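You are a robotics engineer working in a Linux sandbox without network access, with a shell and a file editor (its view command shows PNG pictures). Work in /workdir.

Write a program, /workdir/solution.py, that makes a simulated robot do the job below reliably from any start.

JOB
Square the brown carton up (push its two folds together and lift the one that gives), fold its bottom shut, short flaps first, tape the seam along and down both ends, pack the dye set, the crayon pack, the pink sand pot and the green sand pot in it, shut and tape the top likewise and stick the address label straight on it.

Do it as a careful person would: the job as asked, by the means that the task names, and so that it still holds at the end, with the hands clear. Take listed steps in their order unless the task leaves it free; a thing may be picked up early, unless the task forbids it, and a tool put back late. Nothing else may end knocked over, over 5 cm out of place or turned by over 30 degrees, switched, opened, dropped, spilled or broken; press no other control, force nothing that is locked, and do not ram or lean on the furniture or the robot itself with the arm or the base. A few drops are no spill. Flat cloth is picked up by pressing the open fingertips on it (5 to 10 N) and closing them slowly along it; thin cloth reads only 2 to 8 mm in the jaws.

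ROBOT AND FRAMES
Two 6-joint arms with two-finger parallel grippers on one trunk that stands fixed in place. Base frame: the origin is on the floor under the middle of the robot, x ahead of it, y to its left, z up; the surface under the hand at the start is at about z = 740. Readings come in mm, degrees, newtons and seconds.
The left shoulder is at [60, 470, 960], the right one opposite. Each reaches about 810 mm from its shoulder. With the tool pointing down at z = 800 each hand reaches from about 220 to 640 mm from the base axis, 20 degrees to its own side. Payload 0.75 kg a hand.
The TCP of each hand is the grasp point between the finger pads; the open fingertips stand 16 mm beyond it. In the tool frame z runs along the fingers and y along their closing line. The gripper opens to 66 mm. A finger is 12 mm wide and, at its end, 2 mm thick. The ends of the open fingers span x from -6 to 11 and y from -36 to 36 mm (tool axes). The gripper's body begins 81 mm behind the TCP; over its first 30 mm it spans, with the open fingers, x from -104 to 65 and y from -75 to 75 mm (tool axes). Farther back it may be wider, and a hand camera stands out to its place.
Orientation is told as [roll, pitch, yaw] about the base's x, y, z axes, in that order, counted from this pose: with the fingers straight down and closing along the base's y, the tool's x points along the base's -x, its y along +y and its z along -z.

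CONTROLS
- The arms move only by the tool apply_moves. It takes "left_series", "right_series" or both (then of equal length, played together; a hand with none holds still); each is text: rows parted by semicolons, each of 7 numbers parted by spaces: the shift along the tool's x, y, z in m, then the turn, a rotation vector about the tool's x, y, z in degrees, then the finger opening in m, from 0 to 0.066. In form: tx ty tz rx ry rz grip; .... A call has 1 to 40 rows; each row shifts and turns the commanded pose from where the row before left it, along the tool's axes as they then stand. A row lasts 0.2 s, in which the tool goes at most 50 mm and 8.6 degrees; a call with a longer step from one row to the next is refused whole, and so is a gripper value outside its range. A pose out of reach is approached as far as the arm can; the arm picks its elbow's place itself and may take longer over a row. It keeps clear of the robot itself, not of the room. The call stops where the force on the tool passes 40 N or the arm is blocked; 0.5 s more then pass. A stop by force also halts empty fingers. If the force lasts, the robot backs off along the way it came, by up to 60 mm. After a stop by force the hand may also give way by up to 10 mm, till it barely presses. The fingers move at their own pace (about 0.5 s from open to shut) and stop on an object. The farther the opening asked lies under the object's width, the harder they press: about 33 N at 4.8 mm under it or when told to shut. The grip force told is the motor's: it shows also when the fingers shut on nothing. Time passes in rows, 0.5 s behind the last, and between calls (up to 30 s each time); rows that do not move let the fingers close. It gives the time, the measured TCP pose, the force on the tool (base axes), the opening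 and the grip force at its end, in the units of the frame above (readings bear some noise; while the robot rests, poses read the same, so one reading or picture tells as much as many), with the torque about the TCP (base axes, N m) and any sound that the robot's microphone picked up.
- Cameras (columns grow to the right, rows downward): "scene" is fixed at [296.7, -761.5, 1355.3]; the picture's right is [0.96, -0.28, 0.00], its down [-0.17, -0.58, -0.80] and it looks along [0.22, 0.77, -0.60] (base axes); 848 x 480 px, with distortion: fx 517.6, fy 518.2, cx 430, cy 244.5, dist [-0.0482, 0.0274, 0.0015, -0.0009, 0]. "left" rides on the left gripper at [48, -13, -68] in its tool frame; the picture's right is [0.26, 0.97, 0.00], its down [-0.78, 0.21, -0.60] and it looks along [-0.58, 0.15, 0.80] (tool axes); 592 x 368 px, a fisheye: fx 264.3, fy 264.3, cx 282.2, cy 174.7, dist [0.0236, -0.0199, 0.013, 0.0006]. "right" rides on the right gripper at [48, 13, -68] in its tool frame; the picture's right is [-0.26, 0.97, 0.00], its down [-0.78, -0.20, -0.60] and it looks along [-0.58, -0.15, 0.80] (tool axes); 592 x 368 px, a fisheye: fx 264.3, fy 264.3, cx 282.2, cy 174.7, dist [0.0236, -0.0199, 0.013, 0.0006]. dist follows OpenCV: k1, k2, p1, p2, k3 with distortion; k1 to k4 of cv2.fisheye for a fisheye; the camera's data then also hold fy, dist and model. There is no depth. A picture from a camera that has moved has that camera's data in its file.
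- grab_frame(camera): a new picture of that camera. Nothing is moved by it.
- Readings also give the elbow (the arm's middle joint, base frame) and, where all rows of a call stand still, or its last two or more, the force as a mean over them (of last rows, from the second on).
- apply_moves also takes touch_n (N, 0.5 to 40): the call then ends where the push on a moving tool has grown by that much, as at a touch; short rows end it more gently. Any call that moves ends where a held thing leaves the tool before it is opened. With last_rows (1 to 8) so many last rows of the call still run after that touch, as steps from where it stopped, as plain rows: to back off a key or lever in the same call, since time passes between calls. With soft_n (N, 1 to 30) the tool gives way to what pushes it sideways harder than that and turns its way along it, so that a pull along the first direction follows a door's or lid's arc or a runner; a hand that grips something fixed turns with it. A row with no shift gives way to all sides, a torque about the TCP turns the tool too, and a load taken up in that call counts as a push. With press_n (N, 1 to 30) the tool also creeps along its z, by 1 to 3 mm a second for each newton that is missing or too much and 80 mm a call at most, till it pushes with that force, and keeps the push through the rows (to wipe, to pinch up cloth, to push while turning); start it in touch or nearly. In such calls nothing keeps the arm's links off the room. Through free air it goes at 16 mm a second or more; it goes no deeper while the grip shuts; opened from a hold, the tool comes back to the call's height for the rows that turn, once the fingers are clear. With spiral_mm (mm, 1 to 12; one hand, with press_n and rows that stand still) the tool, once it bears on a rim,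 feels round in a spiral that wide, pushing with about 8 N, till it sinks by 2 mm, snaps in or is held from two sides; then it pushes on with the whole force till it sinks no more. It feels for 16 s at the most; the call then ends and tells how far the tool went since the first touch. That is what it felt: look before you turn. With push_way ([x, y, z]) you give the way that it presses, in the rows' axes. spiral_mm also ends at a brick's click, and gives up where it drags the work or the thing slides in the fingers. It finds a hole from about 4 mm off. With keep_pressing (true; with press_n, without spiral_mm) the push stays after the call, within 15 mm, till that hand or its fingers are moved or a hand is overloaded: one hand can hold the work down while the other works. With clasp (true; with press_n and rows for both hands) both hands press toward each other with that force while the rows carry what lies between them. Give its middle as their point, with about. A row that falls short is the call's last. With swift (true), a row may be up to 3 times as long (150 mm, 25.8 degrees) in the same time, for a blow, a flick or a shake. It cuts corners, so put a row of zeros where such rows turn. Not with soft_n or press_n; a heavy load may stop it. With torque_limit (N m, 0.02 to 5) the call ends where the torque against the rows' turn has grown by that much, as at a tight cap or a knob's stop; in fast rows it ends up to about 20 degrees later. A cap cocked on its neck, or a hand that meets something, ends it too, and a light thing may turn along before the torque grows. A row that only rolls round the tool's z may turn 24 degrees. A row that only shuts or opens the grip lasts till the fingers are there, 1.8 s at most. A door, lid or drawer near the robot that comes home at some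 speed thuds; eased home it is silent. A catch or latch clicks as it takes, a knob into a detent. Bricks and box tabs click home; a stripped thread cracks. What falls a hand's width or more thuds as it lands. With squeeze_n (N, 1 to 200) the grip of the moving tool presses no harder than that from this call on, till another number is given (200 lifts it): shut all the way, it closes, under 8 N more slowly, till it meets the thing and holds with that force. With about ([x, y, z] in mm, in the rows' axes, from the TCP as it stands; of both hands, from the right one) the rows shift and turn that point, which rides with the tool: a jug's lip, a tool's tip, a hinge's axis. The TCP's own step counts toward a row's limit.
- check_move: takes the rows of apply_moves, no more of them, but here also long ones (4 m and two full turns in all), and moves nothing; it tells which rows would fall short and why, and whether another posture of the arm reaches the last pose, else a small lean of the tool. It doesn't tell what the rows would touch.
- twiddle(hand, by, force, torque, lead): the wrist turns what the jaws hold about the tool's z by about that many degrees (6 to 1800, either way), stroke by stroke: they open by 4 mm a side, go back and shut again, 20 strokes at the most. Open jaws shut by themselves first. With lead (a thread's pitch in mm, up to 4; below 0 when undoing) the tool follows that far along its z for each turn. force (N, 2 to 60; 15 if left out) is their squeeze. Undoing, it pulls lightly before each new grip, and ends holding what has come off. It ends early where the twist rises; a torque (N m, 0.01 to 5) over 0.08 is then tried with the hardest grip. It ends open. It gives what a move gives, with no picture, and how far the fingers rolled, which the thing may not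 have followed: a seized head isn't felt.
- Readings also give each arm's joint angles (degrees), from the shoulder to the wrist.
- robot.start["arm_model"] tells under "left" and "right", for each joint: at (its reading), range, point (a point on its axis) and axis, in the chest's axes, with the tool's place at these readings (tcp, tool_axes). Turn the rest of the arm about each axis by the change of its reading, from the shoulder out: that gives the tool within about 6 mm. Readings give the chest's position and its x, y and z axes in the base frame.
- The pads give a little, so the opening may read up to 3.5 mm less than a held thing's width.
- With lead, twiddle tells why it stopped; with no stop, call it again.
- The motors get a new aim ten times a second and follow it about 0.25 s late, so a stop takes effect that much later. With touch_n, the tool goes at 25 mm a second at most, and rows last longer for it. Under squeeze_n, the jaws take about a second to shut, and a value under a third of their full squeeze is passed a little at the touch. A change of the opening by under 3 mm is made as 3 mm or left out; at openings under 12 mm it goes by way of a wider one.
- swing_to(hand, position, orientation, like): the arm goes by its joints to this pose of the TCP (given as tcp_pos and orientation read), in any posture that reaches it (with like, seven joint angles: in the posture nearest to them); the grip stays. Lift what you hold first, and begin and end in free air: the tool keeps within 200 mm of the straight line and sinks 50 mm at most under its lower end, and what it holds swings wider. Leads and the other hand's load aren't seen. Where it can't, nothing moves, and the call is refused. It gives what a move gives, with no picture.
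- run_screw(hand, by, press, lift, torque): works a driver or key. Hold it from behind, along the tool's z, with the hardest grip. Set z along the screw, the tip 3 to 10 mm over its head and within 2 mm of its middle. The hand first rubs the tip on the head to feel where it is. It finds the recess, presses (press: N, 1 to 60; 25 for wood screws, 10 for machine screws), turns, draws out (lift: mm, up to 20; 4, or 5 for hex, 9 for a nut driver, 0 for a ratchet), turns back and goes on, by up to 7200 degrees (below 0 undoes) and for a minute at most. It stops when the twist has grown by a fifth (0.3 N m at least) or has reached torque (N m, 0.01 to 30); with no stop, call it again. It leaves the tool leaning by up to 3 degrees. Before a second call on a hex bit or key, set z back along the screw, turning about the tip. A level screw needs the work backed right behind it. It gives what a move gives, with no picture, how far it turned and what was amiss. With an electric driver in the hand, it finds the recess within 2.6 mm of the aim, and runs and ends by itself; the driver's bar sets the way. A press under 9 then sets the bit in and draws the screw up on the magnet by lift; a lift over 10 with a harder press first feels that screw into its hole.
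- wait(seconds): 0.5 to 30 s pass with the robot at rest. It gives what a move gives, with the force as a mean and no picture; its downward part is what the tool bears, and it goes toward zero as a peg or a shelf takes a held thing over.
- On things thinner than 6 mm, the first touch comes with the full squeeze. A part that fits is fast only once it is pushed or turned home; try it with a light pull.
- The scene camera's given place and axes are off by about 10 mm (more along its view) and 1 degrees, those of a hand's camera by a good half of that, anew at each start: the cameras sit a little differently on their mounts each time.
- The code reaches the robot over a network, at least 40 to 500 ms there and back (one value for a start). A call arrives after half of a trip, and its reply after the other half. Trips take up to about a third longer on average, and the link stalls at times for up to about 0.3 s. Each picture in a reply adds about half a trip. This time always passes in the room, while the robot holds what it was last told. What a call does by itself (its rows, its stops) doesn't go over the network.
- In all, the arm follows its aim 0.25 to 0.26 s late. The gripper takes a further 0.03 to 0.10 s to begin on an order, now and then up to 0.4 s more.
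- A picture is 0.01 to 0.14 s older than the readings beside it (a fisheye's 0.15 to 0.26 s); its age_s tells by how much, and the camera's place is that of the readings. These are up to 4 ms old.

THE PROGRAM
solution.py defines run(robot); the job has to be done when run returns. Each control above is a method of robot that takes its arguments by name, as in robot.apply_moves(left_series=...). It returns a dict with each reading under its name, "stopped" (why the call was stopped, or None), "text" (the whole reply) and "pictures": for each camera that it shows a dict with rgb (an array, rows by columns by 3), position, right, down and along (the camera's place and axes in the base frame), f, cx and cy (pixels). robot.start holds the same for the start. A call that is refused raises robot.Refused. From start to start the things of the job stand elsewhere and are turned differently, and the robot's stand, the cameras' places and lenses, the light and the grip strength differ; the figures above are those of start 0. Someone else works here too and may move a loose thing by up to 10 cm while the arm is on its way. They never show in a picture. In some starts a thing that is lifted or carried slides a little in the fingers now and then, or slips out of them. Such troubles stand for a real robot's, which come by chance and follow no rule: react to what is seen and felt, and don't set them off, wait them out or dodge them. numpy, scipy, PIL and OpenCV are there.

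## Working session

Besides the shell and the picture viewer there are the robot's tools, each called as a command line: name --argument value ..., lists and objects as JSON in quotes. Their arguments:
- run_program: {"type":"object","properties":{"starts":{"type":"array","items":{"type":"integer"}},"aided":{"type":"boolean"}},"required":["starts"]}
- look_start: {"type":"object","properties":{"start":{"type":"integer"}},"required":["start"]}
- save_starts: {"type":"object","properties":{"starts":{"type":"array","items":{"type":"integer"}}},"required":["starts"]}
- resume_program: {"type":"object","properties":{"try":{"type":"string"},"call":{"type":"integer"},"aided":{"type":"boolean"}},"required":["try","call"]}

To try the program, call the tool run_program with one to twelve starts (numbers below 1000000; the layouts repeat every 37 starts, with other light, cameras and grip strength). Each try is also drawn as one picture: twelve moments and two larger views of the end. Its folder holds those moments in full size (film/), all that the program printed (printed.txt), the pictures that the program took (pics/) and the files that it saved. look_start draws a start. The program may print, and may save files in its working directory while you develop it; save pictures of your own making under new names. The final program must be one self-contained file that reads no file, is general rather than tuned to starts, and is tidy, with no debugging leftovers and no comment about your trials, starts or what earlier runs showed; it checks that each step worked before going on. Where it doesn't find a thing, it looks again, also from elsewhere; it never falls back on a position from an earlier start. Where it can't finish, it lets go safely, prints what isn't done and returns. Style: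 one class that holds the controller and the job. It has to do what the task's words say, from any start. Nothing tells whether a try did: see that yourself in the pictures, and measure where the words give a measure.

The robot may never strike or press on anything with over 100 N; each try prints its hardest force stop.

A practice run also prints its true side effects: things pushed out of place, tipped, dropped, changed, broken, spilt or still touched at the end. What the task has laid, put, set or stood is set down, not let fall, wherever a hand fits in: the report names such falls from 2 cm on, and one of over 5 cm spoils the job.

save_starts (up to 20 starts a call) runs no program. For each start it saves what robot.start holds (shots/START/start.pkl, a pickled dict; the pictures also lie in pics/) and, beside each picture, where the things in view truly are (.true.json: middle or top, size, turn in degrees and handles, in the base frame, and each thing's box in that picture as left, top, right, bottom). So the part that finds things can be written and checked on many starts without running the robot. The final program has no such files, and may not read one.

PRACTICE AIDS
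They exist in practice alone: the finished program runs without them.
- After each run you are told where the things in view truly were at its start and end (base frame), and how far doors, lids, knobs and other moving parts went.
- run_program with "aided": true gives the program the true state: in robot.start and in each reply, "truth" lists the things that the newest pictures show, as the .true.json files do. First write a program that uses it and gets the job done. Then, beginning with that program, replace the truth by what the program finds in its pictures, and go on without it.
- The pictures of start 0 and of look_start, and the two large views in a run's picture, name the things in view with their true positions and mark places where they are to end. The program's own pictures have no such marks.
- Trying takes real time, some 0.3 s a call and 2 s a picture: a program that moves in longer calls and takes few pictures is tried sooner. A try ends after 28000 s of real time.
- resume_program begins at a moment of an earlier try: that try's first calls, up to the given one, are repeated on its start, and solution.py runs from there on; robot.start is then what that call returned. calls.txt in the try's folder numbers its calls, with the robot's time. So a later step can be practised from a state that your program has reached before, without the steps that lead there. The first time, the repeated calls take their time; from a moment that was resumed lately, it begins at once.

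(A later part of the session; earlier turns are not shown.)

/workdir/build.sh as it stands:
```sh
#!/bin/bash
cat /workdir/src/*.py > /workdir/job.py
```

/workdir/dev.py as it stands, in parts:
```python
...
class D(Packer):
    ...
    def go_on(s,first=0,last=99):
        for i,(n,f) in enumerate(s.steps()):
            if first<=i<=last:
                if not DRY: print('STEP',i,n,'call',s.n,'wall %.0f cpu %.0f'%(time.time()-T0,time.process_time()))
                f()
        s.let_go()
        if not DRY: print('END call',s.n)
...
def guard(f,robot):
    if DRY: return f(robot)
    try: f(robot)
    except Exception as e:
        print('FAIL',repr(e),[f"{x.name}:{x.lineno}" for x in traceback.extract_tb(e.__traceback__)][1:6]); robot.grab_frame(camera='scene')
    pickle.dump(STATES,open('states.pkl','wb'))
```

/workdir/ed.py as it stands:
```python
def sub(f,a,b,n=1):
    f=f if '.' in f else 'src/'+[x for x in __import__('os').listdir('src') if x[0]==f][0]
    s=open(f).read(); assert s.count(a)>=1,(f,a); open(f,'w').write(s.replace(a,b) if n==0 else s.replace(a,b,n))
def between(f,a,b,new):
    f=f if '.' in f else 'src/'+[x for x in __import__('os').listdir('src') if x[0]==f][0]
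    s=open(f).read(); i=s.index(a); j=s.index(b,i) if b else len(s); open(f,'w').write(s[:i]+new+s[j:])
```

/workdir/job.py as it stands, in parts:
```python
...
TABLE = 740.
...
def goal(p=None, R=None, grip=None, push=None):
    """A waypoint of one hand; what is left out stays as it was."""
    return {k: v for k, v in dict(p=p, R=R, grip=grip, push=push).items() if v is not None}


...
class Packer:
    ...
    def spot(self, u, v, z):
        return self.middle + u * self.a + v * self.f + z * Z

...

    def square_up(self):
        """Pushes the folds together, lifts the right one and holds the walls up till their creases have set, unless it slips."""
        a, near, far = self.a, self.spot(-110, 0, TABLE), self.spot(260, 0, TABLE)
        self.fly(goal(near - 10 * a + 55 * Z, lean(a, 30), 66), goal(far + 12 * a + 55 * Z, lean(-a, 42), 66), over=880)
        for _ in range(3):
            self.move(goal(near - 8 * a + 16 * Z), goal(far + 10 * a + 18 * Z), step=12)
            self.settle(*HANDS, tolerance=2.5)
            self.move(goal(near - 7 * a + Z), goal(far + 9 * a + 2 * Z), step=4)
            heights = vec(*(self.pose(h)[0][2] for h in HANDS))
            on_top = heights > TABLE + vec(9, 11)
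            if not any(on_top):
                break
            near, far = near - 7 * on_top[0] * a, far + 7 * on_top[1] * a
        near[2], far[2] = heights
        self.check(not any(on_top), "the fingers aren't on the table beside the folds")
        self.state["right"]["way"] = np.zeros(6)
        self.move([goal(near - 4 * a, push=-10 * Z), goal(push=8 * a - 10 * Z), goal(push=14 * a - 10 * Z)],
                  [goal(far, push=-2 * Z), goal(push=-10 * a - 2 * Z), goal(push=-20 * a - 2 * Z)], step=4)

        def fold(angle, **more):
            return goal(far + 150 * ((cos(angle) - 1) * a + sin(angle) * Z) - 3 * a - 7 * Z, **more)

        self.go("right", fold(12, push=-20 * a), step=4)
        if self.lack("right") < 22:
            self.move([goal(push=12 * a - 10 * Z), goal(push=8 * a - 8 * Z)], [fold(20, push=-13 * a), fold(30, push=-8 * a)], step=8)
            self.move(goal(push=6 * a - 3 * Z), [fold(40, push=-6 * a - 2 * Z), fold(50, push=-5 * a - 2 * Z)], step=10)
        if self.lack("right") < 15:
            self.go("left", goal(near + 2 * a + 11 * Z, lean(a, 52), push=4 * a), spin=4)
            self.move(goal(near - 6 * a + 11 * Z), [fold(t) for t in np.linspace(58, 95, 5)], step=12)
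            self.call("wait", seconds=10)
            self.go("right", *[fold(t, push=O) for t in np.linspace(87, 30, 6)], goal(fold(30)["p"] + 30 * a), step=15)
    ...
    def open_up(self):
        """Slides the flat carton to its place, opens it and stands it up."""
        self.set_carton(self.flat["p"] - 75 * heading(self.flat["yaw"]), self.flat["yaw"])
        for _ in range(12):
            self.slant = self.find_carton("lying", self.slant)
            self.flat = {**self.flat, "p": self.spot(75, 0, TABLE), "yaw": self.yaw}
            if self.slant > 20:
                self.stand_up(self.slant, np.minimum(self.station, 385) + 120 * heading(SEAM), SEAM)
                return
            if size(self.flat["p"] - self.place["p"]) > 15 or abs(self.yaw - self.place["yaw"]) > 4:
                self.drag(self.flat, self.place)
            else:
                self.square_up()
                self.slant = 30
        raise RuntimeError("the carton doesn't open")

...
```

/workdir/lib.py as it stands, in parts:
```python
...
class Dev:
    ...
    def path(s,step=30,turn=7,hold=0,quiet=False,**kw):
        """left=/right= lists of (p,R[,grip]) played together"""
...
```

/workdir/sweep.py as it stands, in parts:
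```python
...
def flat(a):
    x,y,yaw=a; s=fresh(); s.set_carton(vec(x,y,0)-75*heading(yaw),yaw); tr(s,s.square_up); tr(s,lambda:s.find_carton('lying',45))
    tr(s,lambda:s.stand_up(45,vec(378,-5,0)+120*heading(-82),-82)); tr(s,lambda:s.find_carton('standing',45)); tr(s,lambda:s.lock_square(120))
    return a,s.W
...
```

```bash
cd /workdir; cat src/d_arm.py
```

```text
    # ------------------------------------------------------------------ arms

    def call(self, name, **args):
        try:
            reply = getattr(self.robot, name)(**args)
        except self.robot.Refused as refusal:
            self.halt(refusal)
        if "left_tcp_pos" in reply:
            self.reply = reply
        self.heard += str(reply.get("heard", ""))
        return reply

    def halt(self, why):
        """A stop sets the aims of both arms anew."""
        for hand in HANDS:
            self.resync(hand)
        raise RuntimeError(why)

    def read_joints(self, hand):
        return np.delete(vec(*self.reply[hand + "_joint angles"]), 2)

    def pose(self, hand):
        """Where the hand truly is, as far as the calibration knows."""
        return forward(hand, self.read_joints(hand) + self.error[hand][:6])[:2]

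    def opening(self, hand):
        return self.reply[hand + "_grip_width"]

    def force(self, hand):
        return vec(*self.reply[hand + "_wrist_force"])

    def want(self, hand):
        return self.state[hand]["p"]

    def lack(self, hand):
        return size(self.pose(hand)[0] - self.want(hand))

    def resync(self, hand):
        """After a stop the arm's aim is only roughly known: it holds the hand where it stands."""
        q = self.read_joints(hand) + self.error[hand][:6]
        self.state[hand].update(zip("pR", forward(hand, q)), q=q, push=O, way=np.zeros(6))
        self.trim[hand] = np.zeros(6)
        self.aim[hand] = self.aim_for(hand, self.state[hand])
        self.unsure.add(hand)

    def take_aim(self, hand):
        """In free air, tells the arm outright the aim that it is thought to have."""
        p, R = self.aim[hand]
        angles = Rotation.from_matrix(R * vec(-1, 1, -1)).as_euler("xyz", degrees=True)
        self.call("swing_to", hand=hand, position=p.tolist(), orientation=angles.tolist(), like=self.reply[hand + "_joint angles"])
        self.unsure.discard(hand)

    def solve(self, hand, p, R, near=None, bend=0):
        """Joint angles within the limits for a pose, nearest to near; bend picks the wrist's side. None if there are none."""
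        near = self.state[hand]["q"] if near is None else near
        found = [q for q in inverse(hand, p, R) if spare(q) > 0 and q[4] * bend >= 0]
        return min(found, key=lambda q: np.abs(q - near)[3:].sum(), default=None)

    def follow(self, hand, p, R, near):
        """Joint angles for a pose that the arm comes to smoothly from near."""
        found = [near + wrap(q - near) for q in inverse(hand, p, R)]
        return min(found, key=lambda q: np.abs(q - near)[3:].sum(), default=None)

    def line(self, hand, a, b, rows):
        """Joint angles along the straight way from state a to state b; the wrist rolls the way that its limits allow."""
        D = a["R"].T @ b["R"]
        axis = np.cross(Z, D[:, 2])
        swing = unit(axis) * np.degrees(np.arctan2(size(axis), D[2, 2])) if size(axis) > 1e-8 else O
        short = turn_of(turn(-swing) @ D)[2]
        for roll in (short, short - np.copysign(360, short))[:1 + (abs(short) > 60)]:
            path = [a["q"]]
            for t in np.arange(1, rows + 1) / rows:
                q = self.follow(hand, a["p"] + (b["p"] - a["p"]) * t, a["R"] @ turn(swing * t) @ turn(roll * t * Z), path[-1])
                if q is None or spare(q) < -2:
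                    break
                path.append(q)
            else:
                return path
        return self.arc(hand, a, b, rows, 0)

    def steady(self, path):
        """Whether the wrist keeps away from its straight posture, where its joints would whirl."""
        return min(abs(q[4]) for q in path) > 10

    def arc(self, hand, a, b, rows, bend):
        """Joint angles along a way on which the working point goes straight and the wrist turns evenly, but not while straight."""
        q = self.solve(hand, b["p"], b["R"], a["q"], bend)
        if q is None:
            raise RuntimeError(f"the {hand} hand can't reach {np.round(b['p'])}")
        path, lever = np.linspace(a["q"], q, rows + 1), self.lever[hand]
        if a["q"][4] * q[4] < 0:
            pace = np.cumsum(np.clip(abs(path[1:, 4] + path[:-1, 4]) / 24 - .5, .05, 1))
            path[1:, 3::2] = path[0, 3::2] + np.outer(pace / pace[-1], (q - path[0])[3::2])
        for q, point in zip(path[1:-1], np.linspace(a["p"] + a["R"] @ lever, b["p"] + b["R"] @ lever, rows + 1)[1:]):
            for _ in range(6):
                p, R = forward(hand, q)[:2]
                J = jacobian(hand, q, lever)[:3, :3]
                q[:3] += np.linalg.solve(J.T @ J + np.eye(3), J.T @ (point - p - R @ lever))
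                q[2] = max(q[2], min(a["q"][2], path[-1][2], BENT))
        return list(path)

    def plan(self, paths, step=35., spin=7., fly=None):
        """The states of the hands row by row. With fly (the wrist's bend, or 0) the arms go by their joints."""
        paths = {h: [p] if isinstance(p, dict) else p for h, p in paths.items()}
        states = {h: [self.state[h]] for h in paths}
        for i in range(max(map(len, paths.values()))):
            ends = {h: (states[h][-1], {**states[h][-1], **(p[i] if i < len(p) else {})}) for h, p in paths.items()}

            straight = {h: fly is None and self.steady(self.line(h, *ends[h], 8)) for h in paths}

            def route(h, n):
                return self.line(h, *ends[h], n) if straight[h] else self.arc(h, *ends[h], n, fly or 0)

            rows = 1
            for h, (a, b) in ends.items():
                qs = route(h, 8)
                poses = [forward(h, q)[:2] for q in qs]
                rows = max(rows, size(b["push"] - a["push"]) / 5, np.abs(np.diff(qs, axis=0)).max() * 8 / (2 * spin),
                           *(8 * max(size(p1 - p0) / step, size(turn_of(R0.T @ R1)) / spin)
                             for (p0, R0), (p1, R1) in zip(poses, poses[1:])))
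            rows = int(np.ceil(rows - 1e-3))
            for h, (a, b) in ends.items():
                for k, q in enumerate(route(h, rows)[1:], 1):
                    last = states[h][-1]
                    states[h].append(dict(zip("pR", forward(h, q)), q=q, grip=b["grip"],
                                          push=a["push"] + (b["push"] - a["push"]) * k / rows,
                                          way=np.clip(last["way"] + (q - last["q"]) / .12, -1, 1)))
        return {h: s[1:] for h, s in states.items()}

    def aim_for(self, hand, state):
        """The aim that brings the soft, offset joints to a state and makes the hand push as it says."""
        load = jacobian(hand, state["q"], -130 * Z)[2]
        q = state["q"] - self.error[hand][:6] + self.trim[hand] + SAG * load + state["way"] * FRICTION * vec(1, abs(load[1]), 1, 1, 1, 1)
        if state["push"].any():
            torque = np.degrees(jacobian(hand, state["q"], self.lever[hand])[:3].T @ state["push"])
            q = q + np.degrees(torque / 1000 / STIFFNESS)
        p, R = forward(hand, q)[:2]
        return p - TIP * R[:, 2], R

    def move(self, left=None, right=None, step=35., spin=7., fly=None, hold=0, tries=3):
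        """Takes the hands through their waypoints. A stop on the way is an error; a flight that goes astray is planned anew."""
        states = self.plan({h: p for h, p in zip(HANDS, (left, right)) if p is not None}, step, spin, fly)
        rows, last = [], dict(self.aim)
        for now in zip(*(s + s[-1:] * hold for s in states.values())):
            now = dict(zip(states, now))
            aims = {h: self.aim_for(h, s) for h, s in now.items()}
            steps = {h: (p - last[h][0], turn_of(last[h][1].T @ R)) for h, (p, R) in aims.items()}
            parts = 1 + int(max(max(size(d) / 49, size(r) / 8.4) for d, r in steps.values()))
            for t in np.arange(1, parts + 1) / parts:
                rows.append({h: (last[h][0] + d * t, last[h][1] @ turn(r * t), now[h]) for h, (d, r) in steps.items()})
            last.update(aims)
        for first in range(0, len(rows), 40):
            series = {}
            for h in states:
                text = []
                for p, R, self.state[h] in (row[h] for row in rows[first:first + 40]):
                    p0, R0 = self.aim[h]
                    numbers = (*R0.T @ (p - p0) / 1000, *turn_of(R0.T @ R), self.state[h]["grip"] / 1000)
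                    text.append(" ".join(f"{v:.6f}" for v in numbers))
                    self.aim[h] = p, R
                series[h + "_series"] = ";".join(text)
            reply = self.call("apply_moves", **series)
            short = [k for k in reply if "out of reach" in k]
            if short and not reply["stopped"] and fly is not None and tries > 1:
                for h in states:
                    self.resync(h)
                    self.take_aim(h)
                return self.move(left, right, step, spin, fly, hold, tries - 1)
            if reply["stopped"] or short:
                self.halt(reply["stopped"] or short[0])
        for h in states:
            self.state[h]["q"] = self.follow(h, self.want(h), self.state[h]["R"], self.read_joints(h))

    def go(self, hand, *path, **options):
        self.move(**{hand: list(path)}, **options)

    def ease_off(self, hand):
        """Lifts fingertips that bear on the table just clear of it."""
        for _ in range(3):
            if self.force(hand)[2] > 12:
                self.go(hand, goal(self.want(hand) + 2.5 * Z))

    def set_down(self, hand, p):
        """Lowers what a hand holds to p; if it has slid in the fingers, it may land a little sooner."""
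        try:
            self.go(hand, goal(p, push=O), step=7, hold=1)
        except RuntimeError as trouble:
            self.check(size(self.want(hand) - p) < 35, trouble)

    def wait_for(self, done, seconds):
        for _ in range(int(seconds / 1.5)):
            if done():
                break
            self.call("wait", seconds=1.2)
        return done()

    def settle(self, *hands, tolerance=1.5):
        """Takes up what the hands, in free air, still lack of their places."""
        weight = vec(1, 1, 1, 3, 3, 3)
        for _ in range(3):
            off = [h for h in hands if self.lack(h) > tolerance]
            if not off:
                break
            for h in off:
                (p, R), state = self.pose(h), self.state[h]
                J = jacobian(h, state["q"]) * weight[:, None]
                lack = np.linalg.solve(J.T @ J + np.eye(6), J.T @ (np.r_[state["p"] - p, turn_of(state["R"] @ R.T)] * weight))
                big = np.abs(lack) > .08
                self.trim[h] = np.clip(self.trim[h] + lack * big, -1.5, 1.5)
                state["way"] = np.where(big, np.sign(lack), state["way"])
            self.move(**{h: goal() for h in off}, hold=1)
            tolerance += .7

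    def reaches(self, hand, p, R, bend=0):
        """Whether the hand gets to a pose with its elbow still bent and its wrist off the robot's deck."""
        q = self.solve(hand, p, R, bend=bend)
        if q is None or q[2] < BENT:
            return False
        wrist = forward(hand, q)[3]
        return gap(p + BODY @ R.T, [DECK]) > 18 and (wrist[0] > 215 or wrist[2] > 885)

    def ease(self, hand, obstacles, *poses):
        """How well a hand gets to some poses, by its room and by its joints' reserve; below 0 if it hardly does."""
        if not all(self.reaches(hand, g["p"], g["R"], 1) for g in poses):
            return -99
        joints = [self.solve(hand, g["p"], g["R"], bend=1) for g in poses]
        room = min(gap(g["p"] + np.vstack([fingers(g["grip"]), BODY, WRIST]) @ g["R"].T, obstacles) for g in poses)
        reserve = min(min(q[2] - BENT, spare(q) - 3, q[4] - 14, 25) for q in joints)
        unwinds = np.ptp(joints, axis=0).max() > 220
        return min(room - 4, 12) + reserve / 5 - 50 * (room < 4) - 14 * (reserve < 0) - 30 * unwinds

    def fly(self, left=None, right=None, over=None, bend=1, **options):
        """Takes hands far through free air: up to the height over, across, and down to their goals."""
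        goals = {h: g for h, g in zip(HANDS, (left, right)) if g is not None}
        path = {h: [g] for h, g in goals.items()}
        if over:
            for h, g in goals.items():
                self.trim[h] = np.zeros(6)
                path[h] = [self.raised(h, self.state[h], over), self.raised(h, g, over, bend), g]
            self.move(**{h: goal(p[0]["p"], p[0]["R"], push=O) for h, p in path.items()}, fly=0)
            path = {h: p[1:] for h, p in path.items()}
            for h in goals:
                if h in self.unsure or self.lack(h) > 12:
                    self.take_aim(h)
        self.move(**path, fly=bend, **options)

    def raised(self, hand, pose, height, bend=0):
        """A pose lifted to a height; it is drawn toward the shoulder and turned upright as far as the arm needs."""
        R = pose["R"]
        for _ in range(8):
            p = vec(*pose["p"][:2], max(pose["p"][2], height))
            wrist = p - (200 + TIP) * R[:, 2] - MIRROR[hand] * SHOULDER
            excess = size(wrist[:2]) - np.sqrt(597 ** 2 - wrist[2] ** 2)
            if excess > 0 and p[2] > pose["p"][2]:
                p[:2] -= unit(wrist[:2]) * excess
            if self.solve(hand, p, R, bend=bend) is not None:
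                break
            R = turn(turn_of(self.rest(hand)["R"] @ R.T) / 6) @ R
        return goal(p, R, pose.get("grip"), pose.get("push"))
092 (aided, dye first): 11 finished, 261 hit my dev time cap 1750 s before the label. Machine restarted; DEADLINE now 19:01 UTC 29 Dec
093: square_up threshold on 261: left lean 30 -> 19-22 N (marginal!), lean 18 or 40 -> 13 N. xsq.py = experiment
```

```bash
cd /workdir; ls runs | tail -30; for d in runs/092_start*; do echo $d $(grep -c "square_up" $d/log.txt); grep "square_up" $d/log.txt | awk 'NR>=6 && NR<=10' | cut -c1-170; done 2>/dev/null | head -90
```

```text
089_start77
089_start85
089_start89
090_start29
091_start222
091_start226
091_start229
091_start233
091_start234
091_start240
091_start243
091_start248
091_start251
091_start253
091_start255
091_start256
092_start255
092_start260
092_start261
092_start262
092_start264
092_start265
092_start267
092_start268
092_start269
092_start272
092_start273
092_start283
093_start261
094_start260
runs/092_start255 13
[109|201] square_up:831 r 451,-355,774 e 1,1,3 g66 F20   | 412,-172,760 y-80 t0 lw12
[110|203] square_up:833 l 392,10,744 e 1,3,0 g66 F15 r 448,-338,818 e 1,1,3 g66 F11   | 411,-164,783 y-80 t1 lw31
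[111|205] square_up:834 l 393,10,744 e 2,2,-0 g66 F7 r 444,-309,856 e 2,-3,1 g66 F9   | 409,-150,802 y-80 t1 lw50
[112|208] square_up:836 l 393,7,752 e 1,6,-3 g66 F7   | 408,-150,806 y-81 t3 lw53
[113|211] square_up:837 l 388,10,755 e -3,1,-1 g66 F8 r 422,-188,894 e -2,10,4 g66 F7   | 394,-89,826 y-80 t4 lw103
runs/092_start260 13
[103|204] square_up:831 r 438,-300,771 e -1,0,1 g66 F19   | 436,-120,758 y-91 t0 lw11
[104|206] square_up:833 l 439,70,744 e 0,3,-0 g66 F9 r 440,-283,815 e 1,1,2 g66 F7   | 436,-112,782 y-91 t1 lw30
[105|208] square_up:834 l 439,69,744 e 0,2,0 g66 F7 r 441,-252,855 e 3,-2,1 g66 F6   | 436,-98,802 y-91 t1 lw50
[106|211] square_up:836 l 439,66,753 e 1,5,-2 g66 F8   | 436,-98,808 y-91 t3 lw54
[107|214] square_up:837 l 433,65,755 e -5,-4,-1 g66 F9 r 436,-134,891 e -3,7,4 g66 F8   | 432,-39,826 y-91 t4 lw103
runs/092_start261 71
[122|283] square_up:831 r 460,-358,773 e -2,1,1 g66 F20   | 444,-171,759 y-85 t4 
[123|286] square_up:833 l 429,11,747 e -1,4,1 g66 F9 r 462,-351,817 e 1,-9,1 g66 F14   | 443,-168,780 y-85 t11 
[124|288] square_up:834 l 431,11,750 e 1,4,3 g66 F12 r 467,-338,857 e 9,-28,2 g66 F17   | 442,-160,800 y-86 t17 
[125|290] square_up:840 l 424,54,949 e -1,2,3 g66 F5 r 465,-394,966 e 0,-1,-0 g66 F5   | 436,-154,784 y-92 t0 
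[139|318] square_up:812 l 388,10,882 e -2,-0,2 g66 F3 r 391,-369,880 e 1,1,-0 g66 F4  
runs/092_start262 13
[109|188] square_up:831 r 423,-358,772 e -1,-0,3 g66 F20   | 420,-170,760 y-88 t0 lw12
[110|190] square_up:833 l 419,13,744 e 5,3,-0 g66 F16 r 424,-342,815 e 0,-1,1 g66 F10   | 420,-162,782 y-88 t1 lw30
[111|192] square_up:834 l 419,14,744 e 5,4,-0 g66 F10 r 426,-309,856 e 3,-2,3 g66 F8   | 420,-146,802 y-88 t1 lw51
[112|194] square_up:836 l 420,12,751 e 5,8,-4 g66 F7   | 419,-146,806 y-88 t3 lw53
[113|198] square_up:837 l 412,11,753 e -2,-1,-2 g66 F8 r 417,-192,892 e -2,6,4 g66 F11   | 411,-88,825 y-88 t4 lw103
runs/092_start264 20
[96|186] square_up:831 r 416,-234,774 e -22,43,5 g66 F6   | 430,-139,746 y-86 t0 
[97|188] square_up:840 l 453,134,943 e 1,-2,-0 g66 F4 r 436,-310,964 e 0,0,1 g66 F4  
[111|210] square_up:812 l 388,89,880 e -2,-1,-0 g66 F4 r 389,-290,879 e -1,-0,-1 g66 F3  
[112|213] square_up:812 l 445,93,796 e -1,-0,1 g66 F2 r 439,-300,795 e -0,-1,-0 g66 F3  
[113|214] square_up:814 l 446,91,757 e -0,-0,1 g66 F6 r 440,-296,758 e 1,0,-0 g66 F6  
runs/092_start265 13
[96|189] square_up:831 r 443,-319,770 e -3,2,2 g66 F20   | 442,-136,759 y-90 t0 lw12
[97|191] square_up:833 l 441,50,744 e 1,3,-0 g66 F9 r 443,-303,813 e -2,1,1 g66 F7   | 441,-128,782 y-90 t1 lw30
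[98|193] square_up:834 l 441,50,744 e 1,3,-1 g66 F7 r 447,-271,855 e 2,-0,3 g66 F5   | 441,-112,802 y-90 t1 lw51
[99|196] square_up:836 l 441,47,753 e 2,6,-3 g66 F7   | 441,-112,808 y-90 t3 lw54
[100|199] square_up:837 l 436,48,755 e -3,-1,-1 g66 F8 r 440,-154,891 e -3,7,4 g66 F9   | 437,-54,826 y-90 t4 lw103
runs/092_start267 14
[100|187] square_up:825 l 420,48,744 e 1,3,-0 g66 F21 r 459,-325,746 e -3,2,1 g66 F20   | 436,-136,746 y-83 t0 
[101|190] square_up:831 r 460,-321,771 e -0,-1,2 g66 F21   | 436,-133,759 y-83 t0 lw12
[102|192] square_up:833 l 419,48,743 e 0,3,-1 g66 F12 r 458,-306,814 e -0,-2,1 g66 F10   | 434,-126,782 y-83 t1 lw30
[103|194] square_up:834 l 419,47,744 e -0,2,-1 g65 F10 r 458,-276,854 e 3,-5,1 g66 F7   | 432,-112,802 y-83 t1 lw50
[104|196] square_up:836 l 420,44,750 e 0,5,-5 g66 F7   | 432,-112,805 y-83 t2 lw52
runs/092_start268 21
[87|151] square_up:831 r 417,-218,774 e -23,44,5 g66 F6   | 425,-118,746 y-83 t0 
[88|154] square_up:840 l 444,151,947 e 2,-1,3 g66 F4 r 441,-295,962 e 1,1,-1 g66 F3  
[102|174] square_up:812 l 390,111,881 e 0,1,1 g66 F5 r 391,-271,881 e 1,-1,1 g66 F4  
[103|176] square_up:812 l 436,115,795 e -1,3,-0 g66 F3 r 446,-280,795 e -1,-1,-0 g66 F3  
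[104|178] square_up:814 l 438,111,757 e 1,0,1 g66 F5 r 448,-276,760 e 1,1,2 g66 F4  
runs/092_start269 14
[109|187] square_up:825 l 364,9,744 e 1,1,-1 g66 F16 r 402,-363,747 e -1,1,1 g66 F21   | 387,-176,746 y-84 t0 
[110|189] square_up:831 r 403,-359,772 e 1,-1,2 g66 F20   | 387,-174,760 y-83 t0 lw12
[111|191] square_up:833 l 365,10,744 e 2,2,-1 g66 F10 r 401,-343,815 e 1,-2,1 g66 F10   | 386,-166,782 y-84 t1 lw30
[112|193] square_up:834 l 365,10,744 e 1,2,-1 g66 F8 r 399,-312,855 e 2,-4,2 g66 F7   | 384,-151,802 y-84 t1 lw50
[113|196] square_up:836 l 366,7,751 e 2,6,-5 g66 F9   | 384,-151,806 y-84 t3 lw53
runs/092_start272 13
[87|156] square_up:831 r 358,-338,770 e -1,1,1 g66 F19   | 382,-154,759 y-96 t0 lw12
[88|159] square_up:833 l 398,30,743 e 1,3,-1 g66 F11 r 361,-321,815 e 1,1,2 g66 F8   | 383,-145,782 y-96 t1 lw30
[89|160] square_up:834 l 399,29,744 e 2,2,-0 g66 F10 r 365,-291,854 e 1,-2,2 g66 F6   | 384,-130,802 y-96 t1 lw50
[90|163] square_up:836 l 399,27,752 e 2,6,-3 g66 F8   | 384,-130,807 y-96 t3 lw53
[91|166] square_up:837 l 395,27,756 e -2,-1,1 g66 F7 r 376,-176,893 e 0,4,6 g66 F7   | 388,-72,828 y-96 t5 lw102
runs/092_start273 14
[100|176] square_up:825 l 438,8,745 e 2,5,0 g66 F21 r 457,-364,748 e -3,6,1 g66 F20   | 449,-174,746 y-86 t0 
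[101|178] square_up:831 r 458,-362,774 e -2,3,3 g66 F20   | 448,-173,760 y-86 t0 lw12
[102|180] square_up:833 l 439,8,746 e 3,5,0 g66 F15 r 458,-346,816 e -1,1,2 g66 F10   | 448,-166,781 y-86 t0 lw30
[103|182] square_up:834 l 439,7,747 e 3,4,2 g66 F10 r 458,-315,856 e 1,-1,2 g66 F6   | 448,-151,800 y-86 t0 lw49
[104|184] square_up:836 l 438,-1,757 e 2,2,1 g65 F9   | 446,-150,802 y-86 t0 lw50
runs/092_start283 14
[119|214] square_up:825 l 384,7,744 e 1,2,-0 g66 F24 r 423,-362,747 e -1,5,1 g66 F19   | 404,-182,746 y-83 t0 
[120|216] square_up:831 r 424,-357,774 e 0,3,4 g66 F19   | 404,-179,760 y-83 t0 lw12
[121|218] square_up:833 l 383,6,744 e 1,1,-0 g66 F10 r 423,-343,816 e 1,1,2 g66 F10   | 402,-172,782 y-84 t1 lw31
[122|220] square_up:834 l 384,6,744 e 1,1,-0 g66 F7 r 418,-313,854 e -0,-3,0 g66 F6   | 402,-158,802 y-84 t1 lw50
[123|222] square_up:836 l 384,5,749 e 1,6,-6 g66 F7   | 401,-158,805 y-84 t2 lw52
```

```bash
cd /workdir; grep -h VAR runs/093*/log.txt runs/094*/log.txt | cut -c1-260; grep "square_up" runs/092_start261/log.txt | cut -c1-170 | head -70
```

```text
VAR 30 42 10 z 746 748 gapL -2.2 10:w2.0 t4.0(-10/10) 13:w2.0 t4.0(-15/14) 16:w2.0 t4.0(-18/16) 19:w2.0 t4.0(-18/19) 22:w12.4 t0.0(-23/20)
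VAR 18 42 10 z 744 748 gapL -2.9 10:w4.3 t3.0(-16/10) 13:w11.1 t0.0(-23/13)
VAR 40 42 10 z 747 748 gapL -2.9 10:w3.4 t3.0(-7/10) 13:w10.7 t0.0(-9/11)
VAR 30 32 10 z 746 746 gapL -3.1 10:w2.0 t3.0(-12/10) 13:w2.0 t3.0(-10/14) 16:w2.0 t3.0(-17/16) 19:w2.0 t4.0(-19/19) 22:w11.2 t0.0(-19/21)
VAR 30 50 10 z 746 748 gapL -2.5 10:w2.0 t0.0(-4/0)
VAR 30 42 4 z 746 748 gapL -0.5 10:w2.0 t3.0(-11/10) 13:w2.0 t4.0(-10/12) 16:w2.0 t4.0(-17/15) 19:w2.0 t4.0(-16/19) 22:w2.0 t4.0(-23/23) 25:w11.6 t0.0(-25/24)
VAR 30 42 10 z 746 748 gapL -2.6 10:w2.0 t3.0(-8/10) 13:w2.0 t3.0(-10/13) 16:w2.0 t4.0(-15/14) 19:w11.3 t0.0(-22/17)
VAR 30 42 10 z 746 746 gapL -6.3 10:w2.0 t3.0(-9/8) 13:w2.0 t4.0(-11/13) 16:w2.1 t4.0(-16/16) 19:w11.5 t0.0(-17/16)
VAR (16, 42) ERR stopped in row 2 (right hand): the arm was blocked (hand on something outside); the commanded pose is now the measured one
VAR (23, 42) ERR stopped in row 2 (right hand): the arm was blocked (hand on something outside); the commanded pose is now the measured one
VAR 37 42 10 z 746 746 gapL -7.9 10:w2.0 t4.0(-8/8) 13:w2.0 t4.0(-9/13) 16:w2.0 t4.0(-13/14) 19:w2.1 t4.0(-16/17) 22:w11.7 t0.0(-19/19)
VAR 42 42 10 z 746 746 gapL -8.6 10:w2.0 t4.0(-6/8) 13:w2.0 t4.0(-10/11) 16:w2.0 t4.0(-10/14) 19:w11.9 t0.0(-14/16)
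VAR 47 42 10 z 746 745 gapL -7.2 10:w2.0 t4.0(-8/8) 13:w2.0 t4.0(-11/11) 16:w2.0 t4.0(-13/14) 19:w2.0 t4.0(-17/17) 22:w11.9 t0.0(-19/19)
[117|271] square_up:812 l 389,11,881 e -1,1,1 g66 F4 r 390,-370,880 e 0,0,-0 g66 F4  
[118|274] square_up:812 l 430,14,794 e 0,1,-1 g66 F3 r 461,-377,793 e -2,1,-2 g66 F3  
[119|276] square_up:814 l 431,11,757 e 1,0,1 g66 F5 r 463,-375,757 e -1,0,-1 g66 F5  
[120|278] square_up:816 l 431,9,747 e 1,-1,6 g66 F17 r 465,-375,748 e 2,-1,6 g66 F19  
[121|281] square_up:825 l 428,11,746 e -1,4,-1 g66 F15 r 460,-359,749 e -3,6,1 g66 F19   | 444,-172,747 y-85 t0 
[122|283] square_up:831 r 460,-358,773 e -2,1,1 g66 F20   | 444,-171,759 y-85 t4 
[123|286] square_up:833 l 429,11,747 e -1,4,1 g66 F9 r 462,-351,817 e 1,-9,1 g66 F14   | 443,-168,780 y-85 t11 
[124|288] square_up:834 l 431,11,750 e 1,4,3 g66 F12 r 467,-338,857 e 9,-28,2 g66 F17   | 442,-160,800 y-86 t17 
[125|290] square_up:840 l 424,54,949 e -1,2,3 g66 F5 r 465,-394,966 e 0,-1,-0 g66 F5   | 436,-154,784 y-92 t0 
[139|318] square_up:812 l 388,10,882 e -2,-0,2 g66 F3 r 391,-369,880 e 1,1,-0 g66 F4  
[140|321] square_up:812 l 425,18,796 e -2,2,1 g66 F2 r 467,-373,795 e -1,1,-0 g66 F2  
[141|323] square_up:814 l 426,15,757 e -1,1,1 g66 F7 r 468,-372,758 e 1,-0,0 g66 F6  
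[142|325] square_up:816 l 427,13,746 e 1,0,5 g66 F14 r 469,-372,748 e 2,-1,6 g66 F19  
[143|328] square_up:825 l 426,14,746 e -0,4,0 g66 F17 r 463,-356,749 e -3,6,1 g66 F18   | 447,-168,746 y-83 t0 
[144|330] square_up:831 r 463,-354,772 e -2,2,0 g66 F20   | 446,-168,758 y-84 t4 
[145|333] square_up:833 l 427,13,748 e 0,3,2 g66 F9 r 467,-348,815 e 3,-9,-0 g66 F13   | 444,-164,780 y-84 t10 
[146|335] square_up:834 l 427,12,749 e 0,3,3 g66 F9 r 470,-336,855 e 9,-30,-1 g66 F16   | 444,-158,799 y-84 t17 
[147|338] square_up:840 l 419,57,948 e -3,1,2 g66 F4 r 469,-389,965 e 1,-1,-0 g66 F3   | 430,-146,784 y-100 t0 
[161|366] square_up:812 l 387,10,882 e -3,-1,2 g66 F3 r 391,-370,878 e 1,-0,-2 g66 F4  
[162|369] square_up:812 l 423,13,795 e -2,2,0 g66 F3 r 459,-380,794 e -1,-1,-1 g66 F3  
[163|371] square_up:814 l 425,9,758 e -1,1,2 g66 F5 r 461,-379,758 e 1,-1,-0 g66 F5  
[164|373] square_up:816 l 426,8,746 e -0,0,5 g66 F12 r 462,-378,748 e 2,-1,6 g66 F22  
[165|376] square_up:825 l 424,8,746 e -3,3,0 g66 F16 r 456,-362,749 e -3,6,1 g66 F18   | 445,-174,747 y-84 t0 
[166|378] square_up:831 r 456,-361,773 e -2,1,1 g66 F21   | 445,-174,759 y-85 t4 
[167|381] square_up:833 l 425,7,748 e -1,2,2 g66 F12 r 459,-354,816 e 2,-10,0 g66 F13   | 443,-170,780 y-85 t10 
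[168|383] square_up:834 l 425,8,748 e -2,3,2 g66 F10 r 464,-342,857 e 10,-31,1 g66 F16   | 442,-165,800 y-85 t17 
[169|385] square_up:840 l 419,53,949 e -3,2,3 g66 F3 r 462,-394,965 e 0,0,-1 g66 F3   | 433,-150,784 y-97 t0 
[183|413] square_up:812 l 387,11,882 e -3,1,2 g66 F4 r 390,-370,879 e 0,-1,-1 g66 F3  
[184|416] square_up:812 l 427,14,795 e -2,0,0 g66 F2 r 462,-377,794 e -1,0,-1 g66 F3  
[185|418] square_up:814 l 428,10,759 e -1,-1,3 g66 F4 r 465,-376,757 e 2,-1,-1 g66 F5  
[186|420] square_up:815 l 429,12,754 e -0,0,-2 g66 F7  
[187|422] square_up:816 l 431,11,746 e 2,0,5 g65 F20 r 465,-376,748 e 3,-2,6 g66 F19  
[188|424] square_up:825 l 428,10,747 e -1,3,0 g66 F19 r 460,-360,748 e -2,5,0 g66 F18   | 445,-172,746 y-84 t0 
[189|426] square_up:831 r 460,-358,772 e -2,0,0 g66 F20   | 446,-172,758 y-84 t4 
[190|429] square_up:833 l 429,10,747 e -1,2,1 g66 F13 r 462,-352,816 e 2,-10,1 g66 F13   | 443,-168,780 y-85 t11 
[191|431] square_up:834 l 429,11,747 e -0,3,1 g66 F13 r 468,-340,857 e 11,-32,1 g66 F17   | 442,-163,800 y-86 t17 
[192|434] square_up:840 l 425,55,945 e -0,1,-1 g66 F5 r 465,-392,966 e 1,-1,-0 g66 F3   | 436,-153,784 y-93 t0 
[206|461] square_up:812 l 388,11,883 e -2,1,3 g66 F4 r 391,-370,879 e 1,-0,-1 g66 F4  
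[207|464] square_up:812 l 425,17,793 e -4,1,-2 g66 F3 r 463,-374,794 e -1,-0,-1 g66 F3  
[208|466] square_up:814 l 426,14,757 e -3,-0,1 g66 F7 r 464,-372,758 e 1,-0,-0 g66 F6  
[209|468] square_up:815 l 430,14,756 e 0,-0,-0 g66 F4  
[210|470] square_up:816 l 432,13,746 e 2,-0,5 g66 F18 r 466,-372,748 e 3,-1,6 g66 F20  
[211|472] square_up:825 l 427,11,747 e -2,0,1 g66 F19 r 461,-358,749 e -1,4,1 g66 F18   | 442,-172,747 y-85 t0 
[212|475] square_up:831 r 461,-356,774 e -1,-0,1 g66 F20   | 444,-170,759 y-85 t4 
[213|477] square_up:833 l 429,11,748 e -1,0,2 g66 F11 r 463,-350,816 e 3,-11,0 g66 F13   | 444,-166,780 y-85 t11 
[214|480] square_up:834 l 429,12,749 e -0,1,2 g66 F13 r 471,-338,857 e 13,-32,1 g66 F18   | 443,-160,800 y-85 t17 
[215|482] square_up:840 l 424,56,949 e -1,-0,2 g66 F3 r 465,-389,965 e 1,-0,-1 g66 F4   | 430,-146,784 y-101 t0 
[243|533] square_up:812 l 336,49,881 e -3,-2,1 g66 F3 r 340,-329,878 e 2,-0,-2 g66 F3  
[244|537] square_up:812 l 426,19,795 e -3,-0,-0 g66 F2 r 470,-372,794 e -0,-2,-1 g66 F2  
[245|538] square_up:814 l 427,18,757 e -3,0,1 g66 F6 r 472,-370,758 e 2,-1,-0 g66 F4  
[246|540] square_up:815 l 428,16,755 e -2,-2,-1 g66 F7  
[247|542] square_up:816 l 431,15,746 e 1,-1,5 g66 F14 r 473,-369,748 e 3,-1,6 g66 F20  
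[248|544] square_up:825 l 430,15,747 e -0,2,1 g66 F16 r 468,-354,749 e -1,4,1 g66 F19   | 448,-168,746 y-84 t0 
[249|547] square_up:831 r 468,-353,772 e 0,-1,0 g66 F20   | 448,-166,758 y-84 t4 
[250|550] square_up:833 l 430,15,748 e 0,1,1 g66 F9 r 469,-346,815 e 2,-10,-1 g66 F14   | 444,-164,780 y-85 t10 
[251|552] square_up:834 l 430,15,748 e 0,2,2 g66 F12 r 475,-334,858 e 12,-32,2 g66 F17   | 445,-157,800 y-85 t17 
[252|554] square_up:840 l 424,60,948 e -2,1,2 g66 F4 r 472,-387,965 e 0,-2,-1 g66 F4   | 432,-146,784 y-98 t0 
[266|582] square_up:812 l 386,10,881 e -4,-0,1 g66 F4 r 392,-370,879 e 2,-0,-1 g66 F4  
[267|586] square_up:812 l 432,18,794 e -3,1,-1 g66 F2 r 457,-376,794 e -1,-0,-1 g66 F2  
[268|587] square_up:814 l 432,15,756 e -3,0,-0 g66 F6 r 461,-374,757 e 3,-1,-1 g66 F4  
[269|589] square_up:815 l 433,13,757 e -2,-1,1 g66 F8 r 456,-373,756 e -2,0,-2 g66 F6  
[270|591] square_up:816 l 436,10,748 e 2,-3,7 g66 F13 r 459,-373,748 e 1,-1,6 g66 F19   | 447,-174,746 y-83 t0 
[271|593] square_up:825 l 434,11,748 e -1,1,-0 g66 F15 r 454,-359,749 e -3,4,1 g66 F21   | 452,-170,746 y-87 t0 
[272|596] square_up:831 r 454,-355,774 e -3,2,2 g66 F20   | 452,-168,759 y-87 t0 lw12
[273|598] square_up:833 l 435,9,751 e 0,-1,3 g66 F5 r 454,-339,817 e -2,1,1 g66 F9   | 452,-160,780 y-87 t0 lw29
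[274|600] square_up:834 l 435,9,752 e 1,-2,4 g66 F7 r 454,-310,856 e -0,-3,1 g66 F6   | 452,-146,800 y-86 t0 lw49
[275|603] square_up:836 l 434,-4,772 e -1,-9,13 g66 F10   | 452,-142,801 y-86 t0 lw50
[276|607] square_up:837 l 437,8,776 e 2,-5,17 g66 F4 r 444,-189,892 e -4,8,2 g66 F6   | 443,-94,816 y-87 t0 lw105
[277|618] square_up:838   | 444,-96,816 y-87 t0 lw107
[278|622] square_up:839 r 458,-370,817 e -1,0,1 g66 F5   | 448,-156,801 y-86 t0 lw50
```

```bash
cd /workdir; export OMP_NUM_THREADS=1; python3 - <<'E'
from ed import *
sub('g','''    def square_up(self):
        """Pushes the folds together, lifts''','''    def square_up(self, force):
        """Pushes the folds together, lifts''')
sub('g','goal(push=14 * a - 10 * Z)],','goal(push=(force - 6) * a - 10 * Z)],')
sub('g','goal(push=-20 * a - 2 * Z)], step=4)','goal(push=-force * a - 2 * Z)], step=4)')
sub('g','fold(12, push=-20 * a)','fold(12, push=-force * a)')
sub('j','''self.flat["yaw"])
        for _ in range(12):
            self.slant''','''self.flat["yaw"])
        force = 23
        for _ in range(12):
            self.slant''')
sub('j','''                self.square_up()
                self.slant = 30
''','''                self.square_up(force)
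                self.slant, force = 30, min(force + 2, 28)
''')
E
bash build.sh; diff job.py final_091_plus_order.py; cat > solution.py <<'E'
import sys; sys.path.insert(0,'/workdir')
from dev import *
def run(robot): guard(lambda r: D(r,('092_start261',116)).go_on(2,2),robot)
E
grep -n "^\[11[0-7]|" runs/092_start261/log.txt | cut -c1-150; grep -n -i "resum\|^ *11[3-8]\b" runs/092_start261/calls.txt | cut -c1-140 | head; ls runs/093_start261; head -5 runs/093_start261/log.txt; cat plan.py | head -30
```

```text
809c809
<     def square_up(self, force):
---
>     def square_up(self):
825,826c825,826
<         self.move([goal(near - 4 * a, push=-10 * Z), goal(push=8 * a - 10 * Z), goal(push=(force - 6) * a - 10 * Z)],
<                   [goal(far, push=-2 * Z), goal(push=-10 * a - 2 * Z), goal(push=-force * a - 2 * Z)], step=4)
---
>         self.move([goal(near - 4 * a, push=-10 * Z), goal(push=8 * a - 10 * Z), goal(push=14 * a - 10 * Z)],
>                   [goal(far, push=-2 * Z), goal(push=-10 * a - 2 * Z), goal(push=-20 * a - 2 * Z)], step=4)
831c831
<         self.go("right", fold(12, push=-force * a), step=4)
---
>         self.go("right", fold(12, push=-20 * a), step=4)
1630d1629
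<         force = 23
1640,1641c1639,1640
<                 self.square_up(force)
<                 self.slant, force = 30, min(force + 2, 28)
---
>                 self.square_up()
>                 self.slant = 30
97:[110|259] slide:790 l 465,-38,755 e 0,2,5 g66 F24 r 438,-337,755 e -0,0,5 g66 F32   | 452,-183,746 y-93 t1 
98:[111|261] slide:792 l 431,-29,756 e 4,2,6 g66 F12 r 458,-330,756 e 5,-1,3 g66 F12   | 445,-176,746 y-83 t1 
99:[112|264] slide:793 l 427,-30,830 e -0,1,0 g66 F4 r 453,-329,831 e 0,-1,1 g66 F4   | 445,-176,746 y-83 t0 
100:[113|265] look_at:746 l 427,-30,831 e -0,1,1 g66 F3 r 453,-329,831 e 0,-1,1 g66 F5  
101:[114|268] look_at:746 l 390,11,851 e -0,0,1 g66 F8 r 389,-369,850 e -1,1,-0 g66 F3  
103:[117|271] square_up:812 l 389,11,881 e -1,1,1 g66 F4 r 390,-370,880 e 0,0,-0 g66 F4  
113:113 265.0 s apply_moves
114:114 267.9 s apply_moves
115:115 268.4 s grab_frame
116:116 269.2 s grab_frame
117:117 270.9 s apply_moves
118:118 274.3 s apply_moves
calls.txt
film
film.png
log.txt
pics
printed.txt
solution.py
states.pkl
[117|271] <lambda>:3 l 390,11,882 e -0,0,2 g66 F3 r 390,-369,879 e 0,1,-1 g66 F4  
[118|274] <lambda>:3 l 421,25,799 e 1,2,-1 g66 F4 r 468,-374,798 e -2,0,-2 g66 F3  
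VAR 30 42 10 z 746 748 gapL -2.2 10:w2.0 t4.0(-10/10) 13:w2.0 t4.0(-15/14) 16:w2.0 t4.0(-18/16) 19:w2.0 t4.0(-18/19) 22:w12.4 t0.0(-23/20)
VAR 18 42 10 z 744 748 gapL -2.9 10:w4.3 t3.0(-16/10) 13:w11.1 t0.0(-23/13)
VAR 40 42 10 z 747 748 gapL -2.9 10:w3.4 t3.0(-7/10) 13:w10.7 t0.0(-9/11)
"""plan.py last starts...: dry run of the job on stored layouts, with a drawing"""
import sys,os; sys.path.insert(0,'/workdir')
from sweep import *
import copy
def one(i):
    s=D(Mock(str(i))); s.W=set(); o=io.StringIO(); s.take_stock(); T0=copy.deepcopy({**s.things,'f':s.flat}); t=time.time()
    with contextlib.redirect_stdout(o):
        s.check=lambda g,t:g or ('room' in t or 'no hand' in t) and 1/0 if 0 else (None if g or not('room' in t or 'no hand' in t) else Packer.check(s,g,'   '+t[6:]))
        tr(s,s.make_room); T1=copy.deepcopy(s.things)
        tr(s,lambda:s.go_on(2,int(sys.argv[1])))
    im=np.full((230,560,3),255,np.uint8); px=lambda P:np.int32(np.c_[(560-P[:,1])/2.4,(720-P[:,0])/2.4])
    def dr(b,c,t=1): cv2.polylines(im,[cv2.convexHull(px(corners(b)))],True,c,t)
    for b in getattr(s,'zones',[]): dr(b,(200,200,200))
    for b in T0.values(): dr(b,(255,0,0))
    for b in T1.values(): dr(b,(0,0,255))
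    dr(s.place,(0,160,0)); cv2.polylines(im,[px(vec((720,s.edges[1]),s.edges,(s.edges[0],-780)))],False,0); cv2.putText(im,str(i),(5,15),0,.5,0)
    W=sorted(w for w in s.W if not w.startswith(('HANDS NEAR 10','HANDS NEAR 0@fold_long')))
    return f'{i} '+' '.join(l for l in o.getvalue().split('\n') if l.startswith(('STA','PLA')))+f" parks {o.getvalue().count('PARKED')} {time.time()-t:.0f}s "+'; '.join(W).replace('HANDS NEAR','HN'),im
if __name__=='__main__':
    R=Pool(2).map(one,[int(a) for a in sys.argv[2:]])
    for o,_ in R: print(o)
    I=[r[1] for r in R]; I+=[I[0]*0]*(-len(I)%3); cv2.imwrite('/workdir/v/a.png',np.vstack([np.hstack(I[k:k+3]) for k in range(0,len(I),3)]))
```

```bash
cd /workdir; cat > solution.py <<'E'
import sys; sys.path.insert(0,'/workdir')
from dev import *
def go(r):
    s=D(r,('092_start261',116)); s.flat={**s.flat,'p':s.spot(75,0,TABLE),'yaw':s.yaw}; s.go_on(2,2)
def run(robot): guard(go,robot)
E
```

```text
(no output)
```

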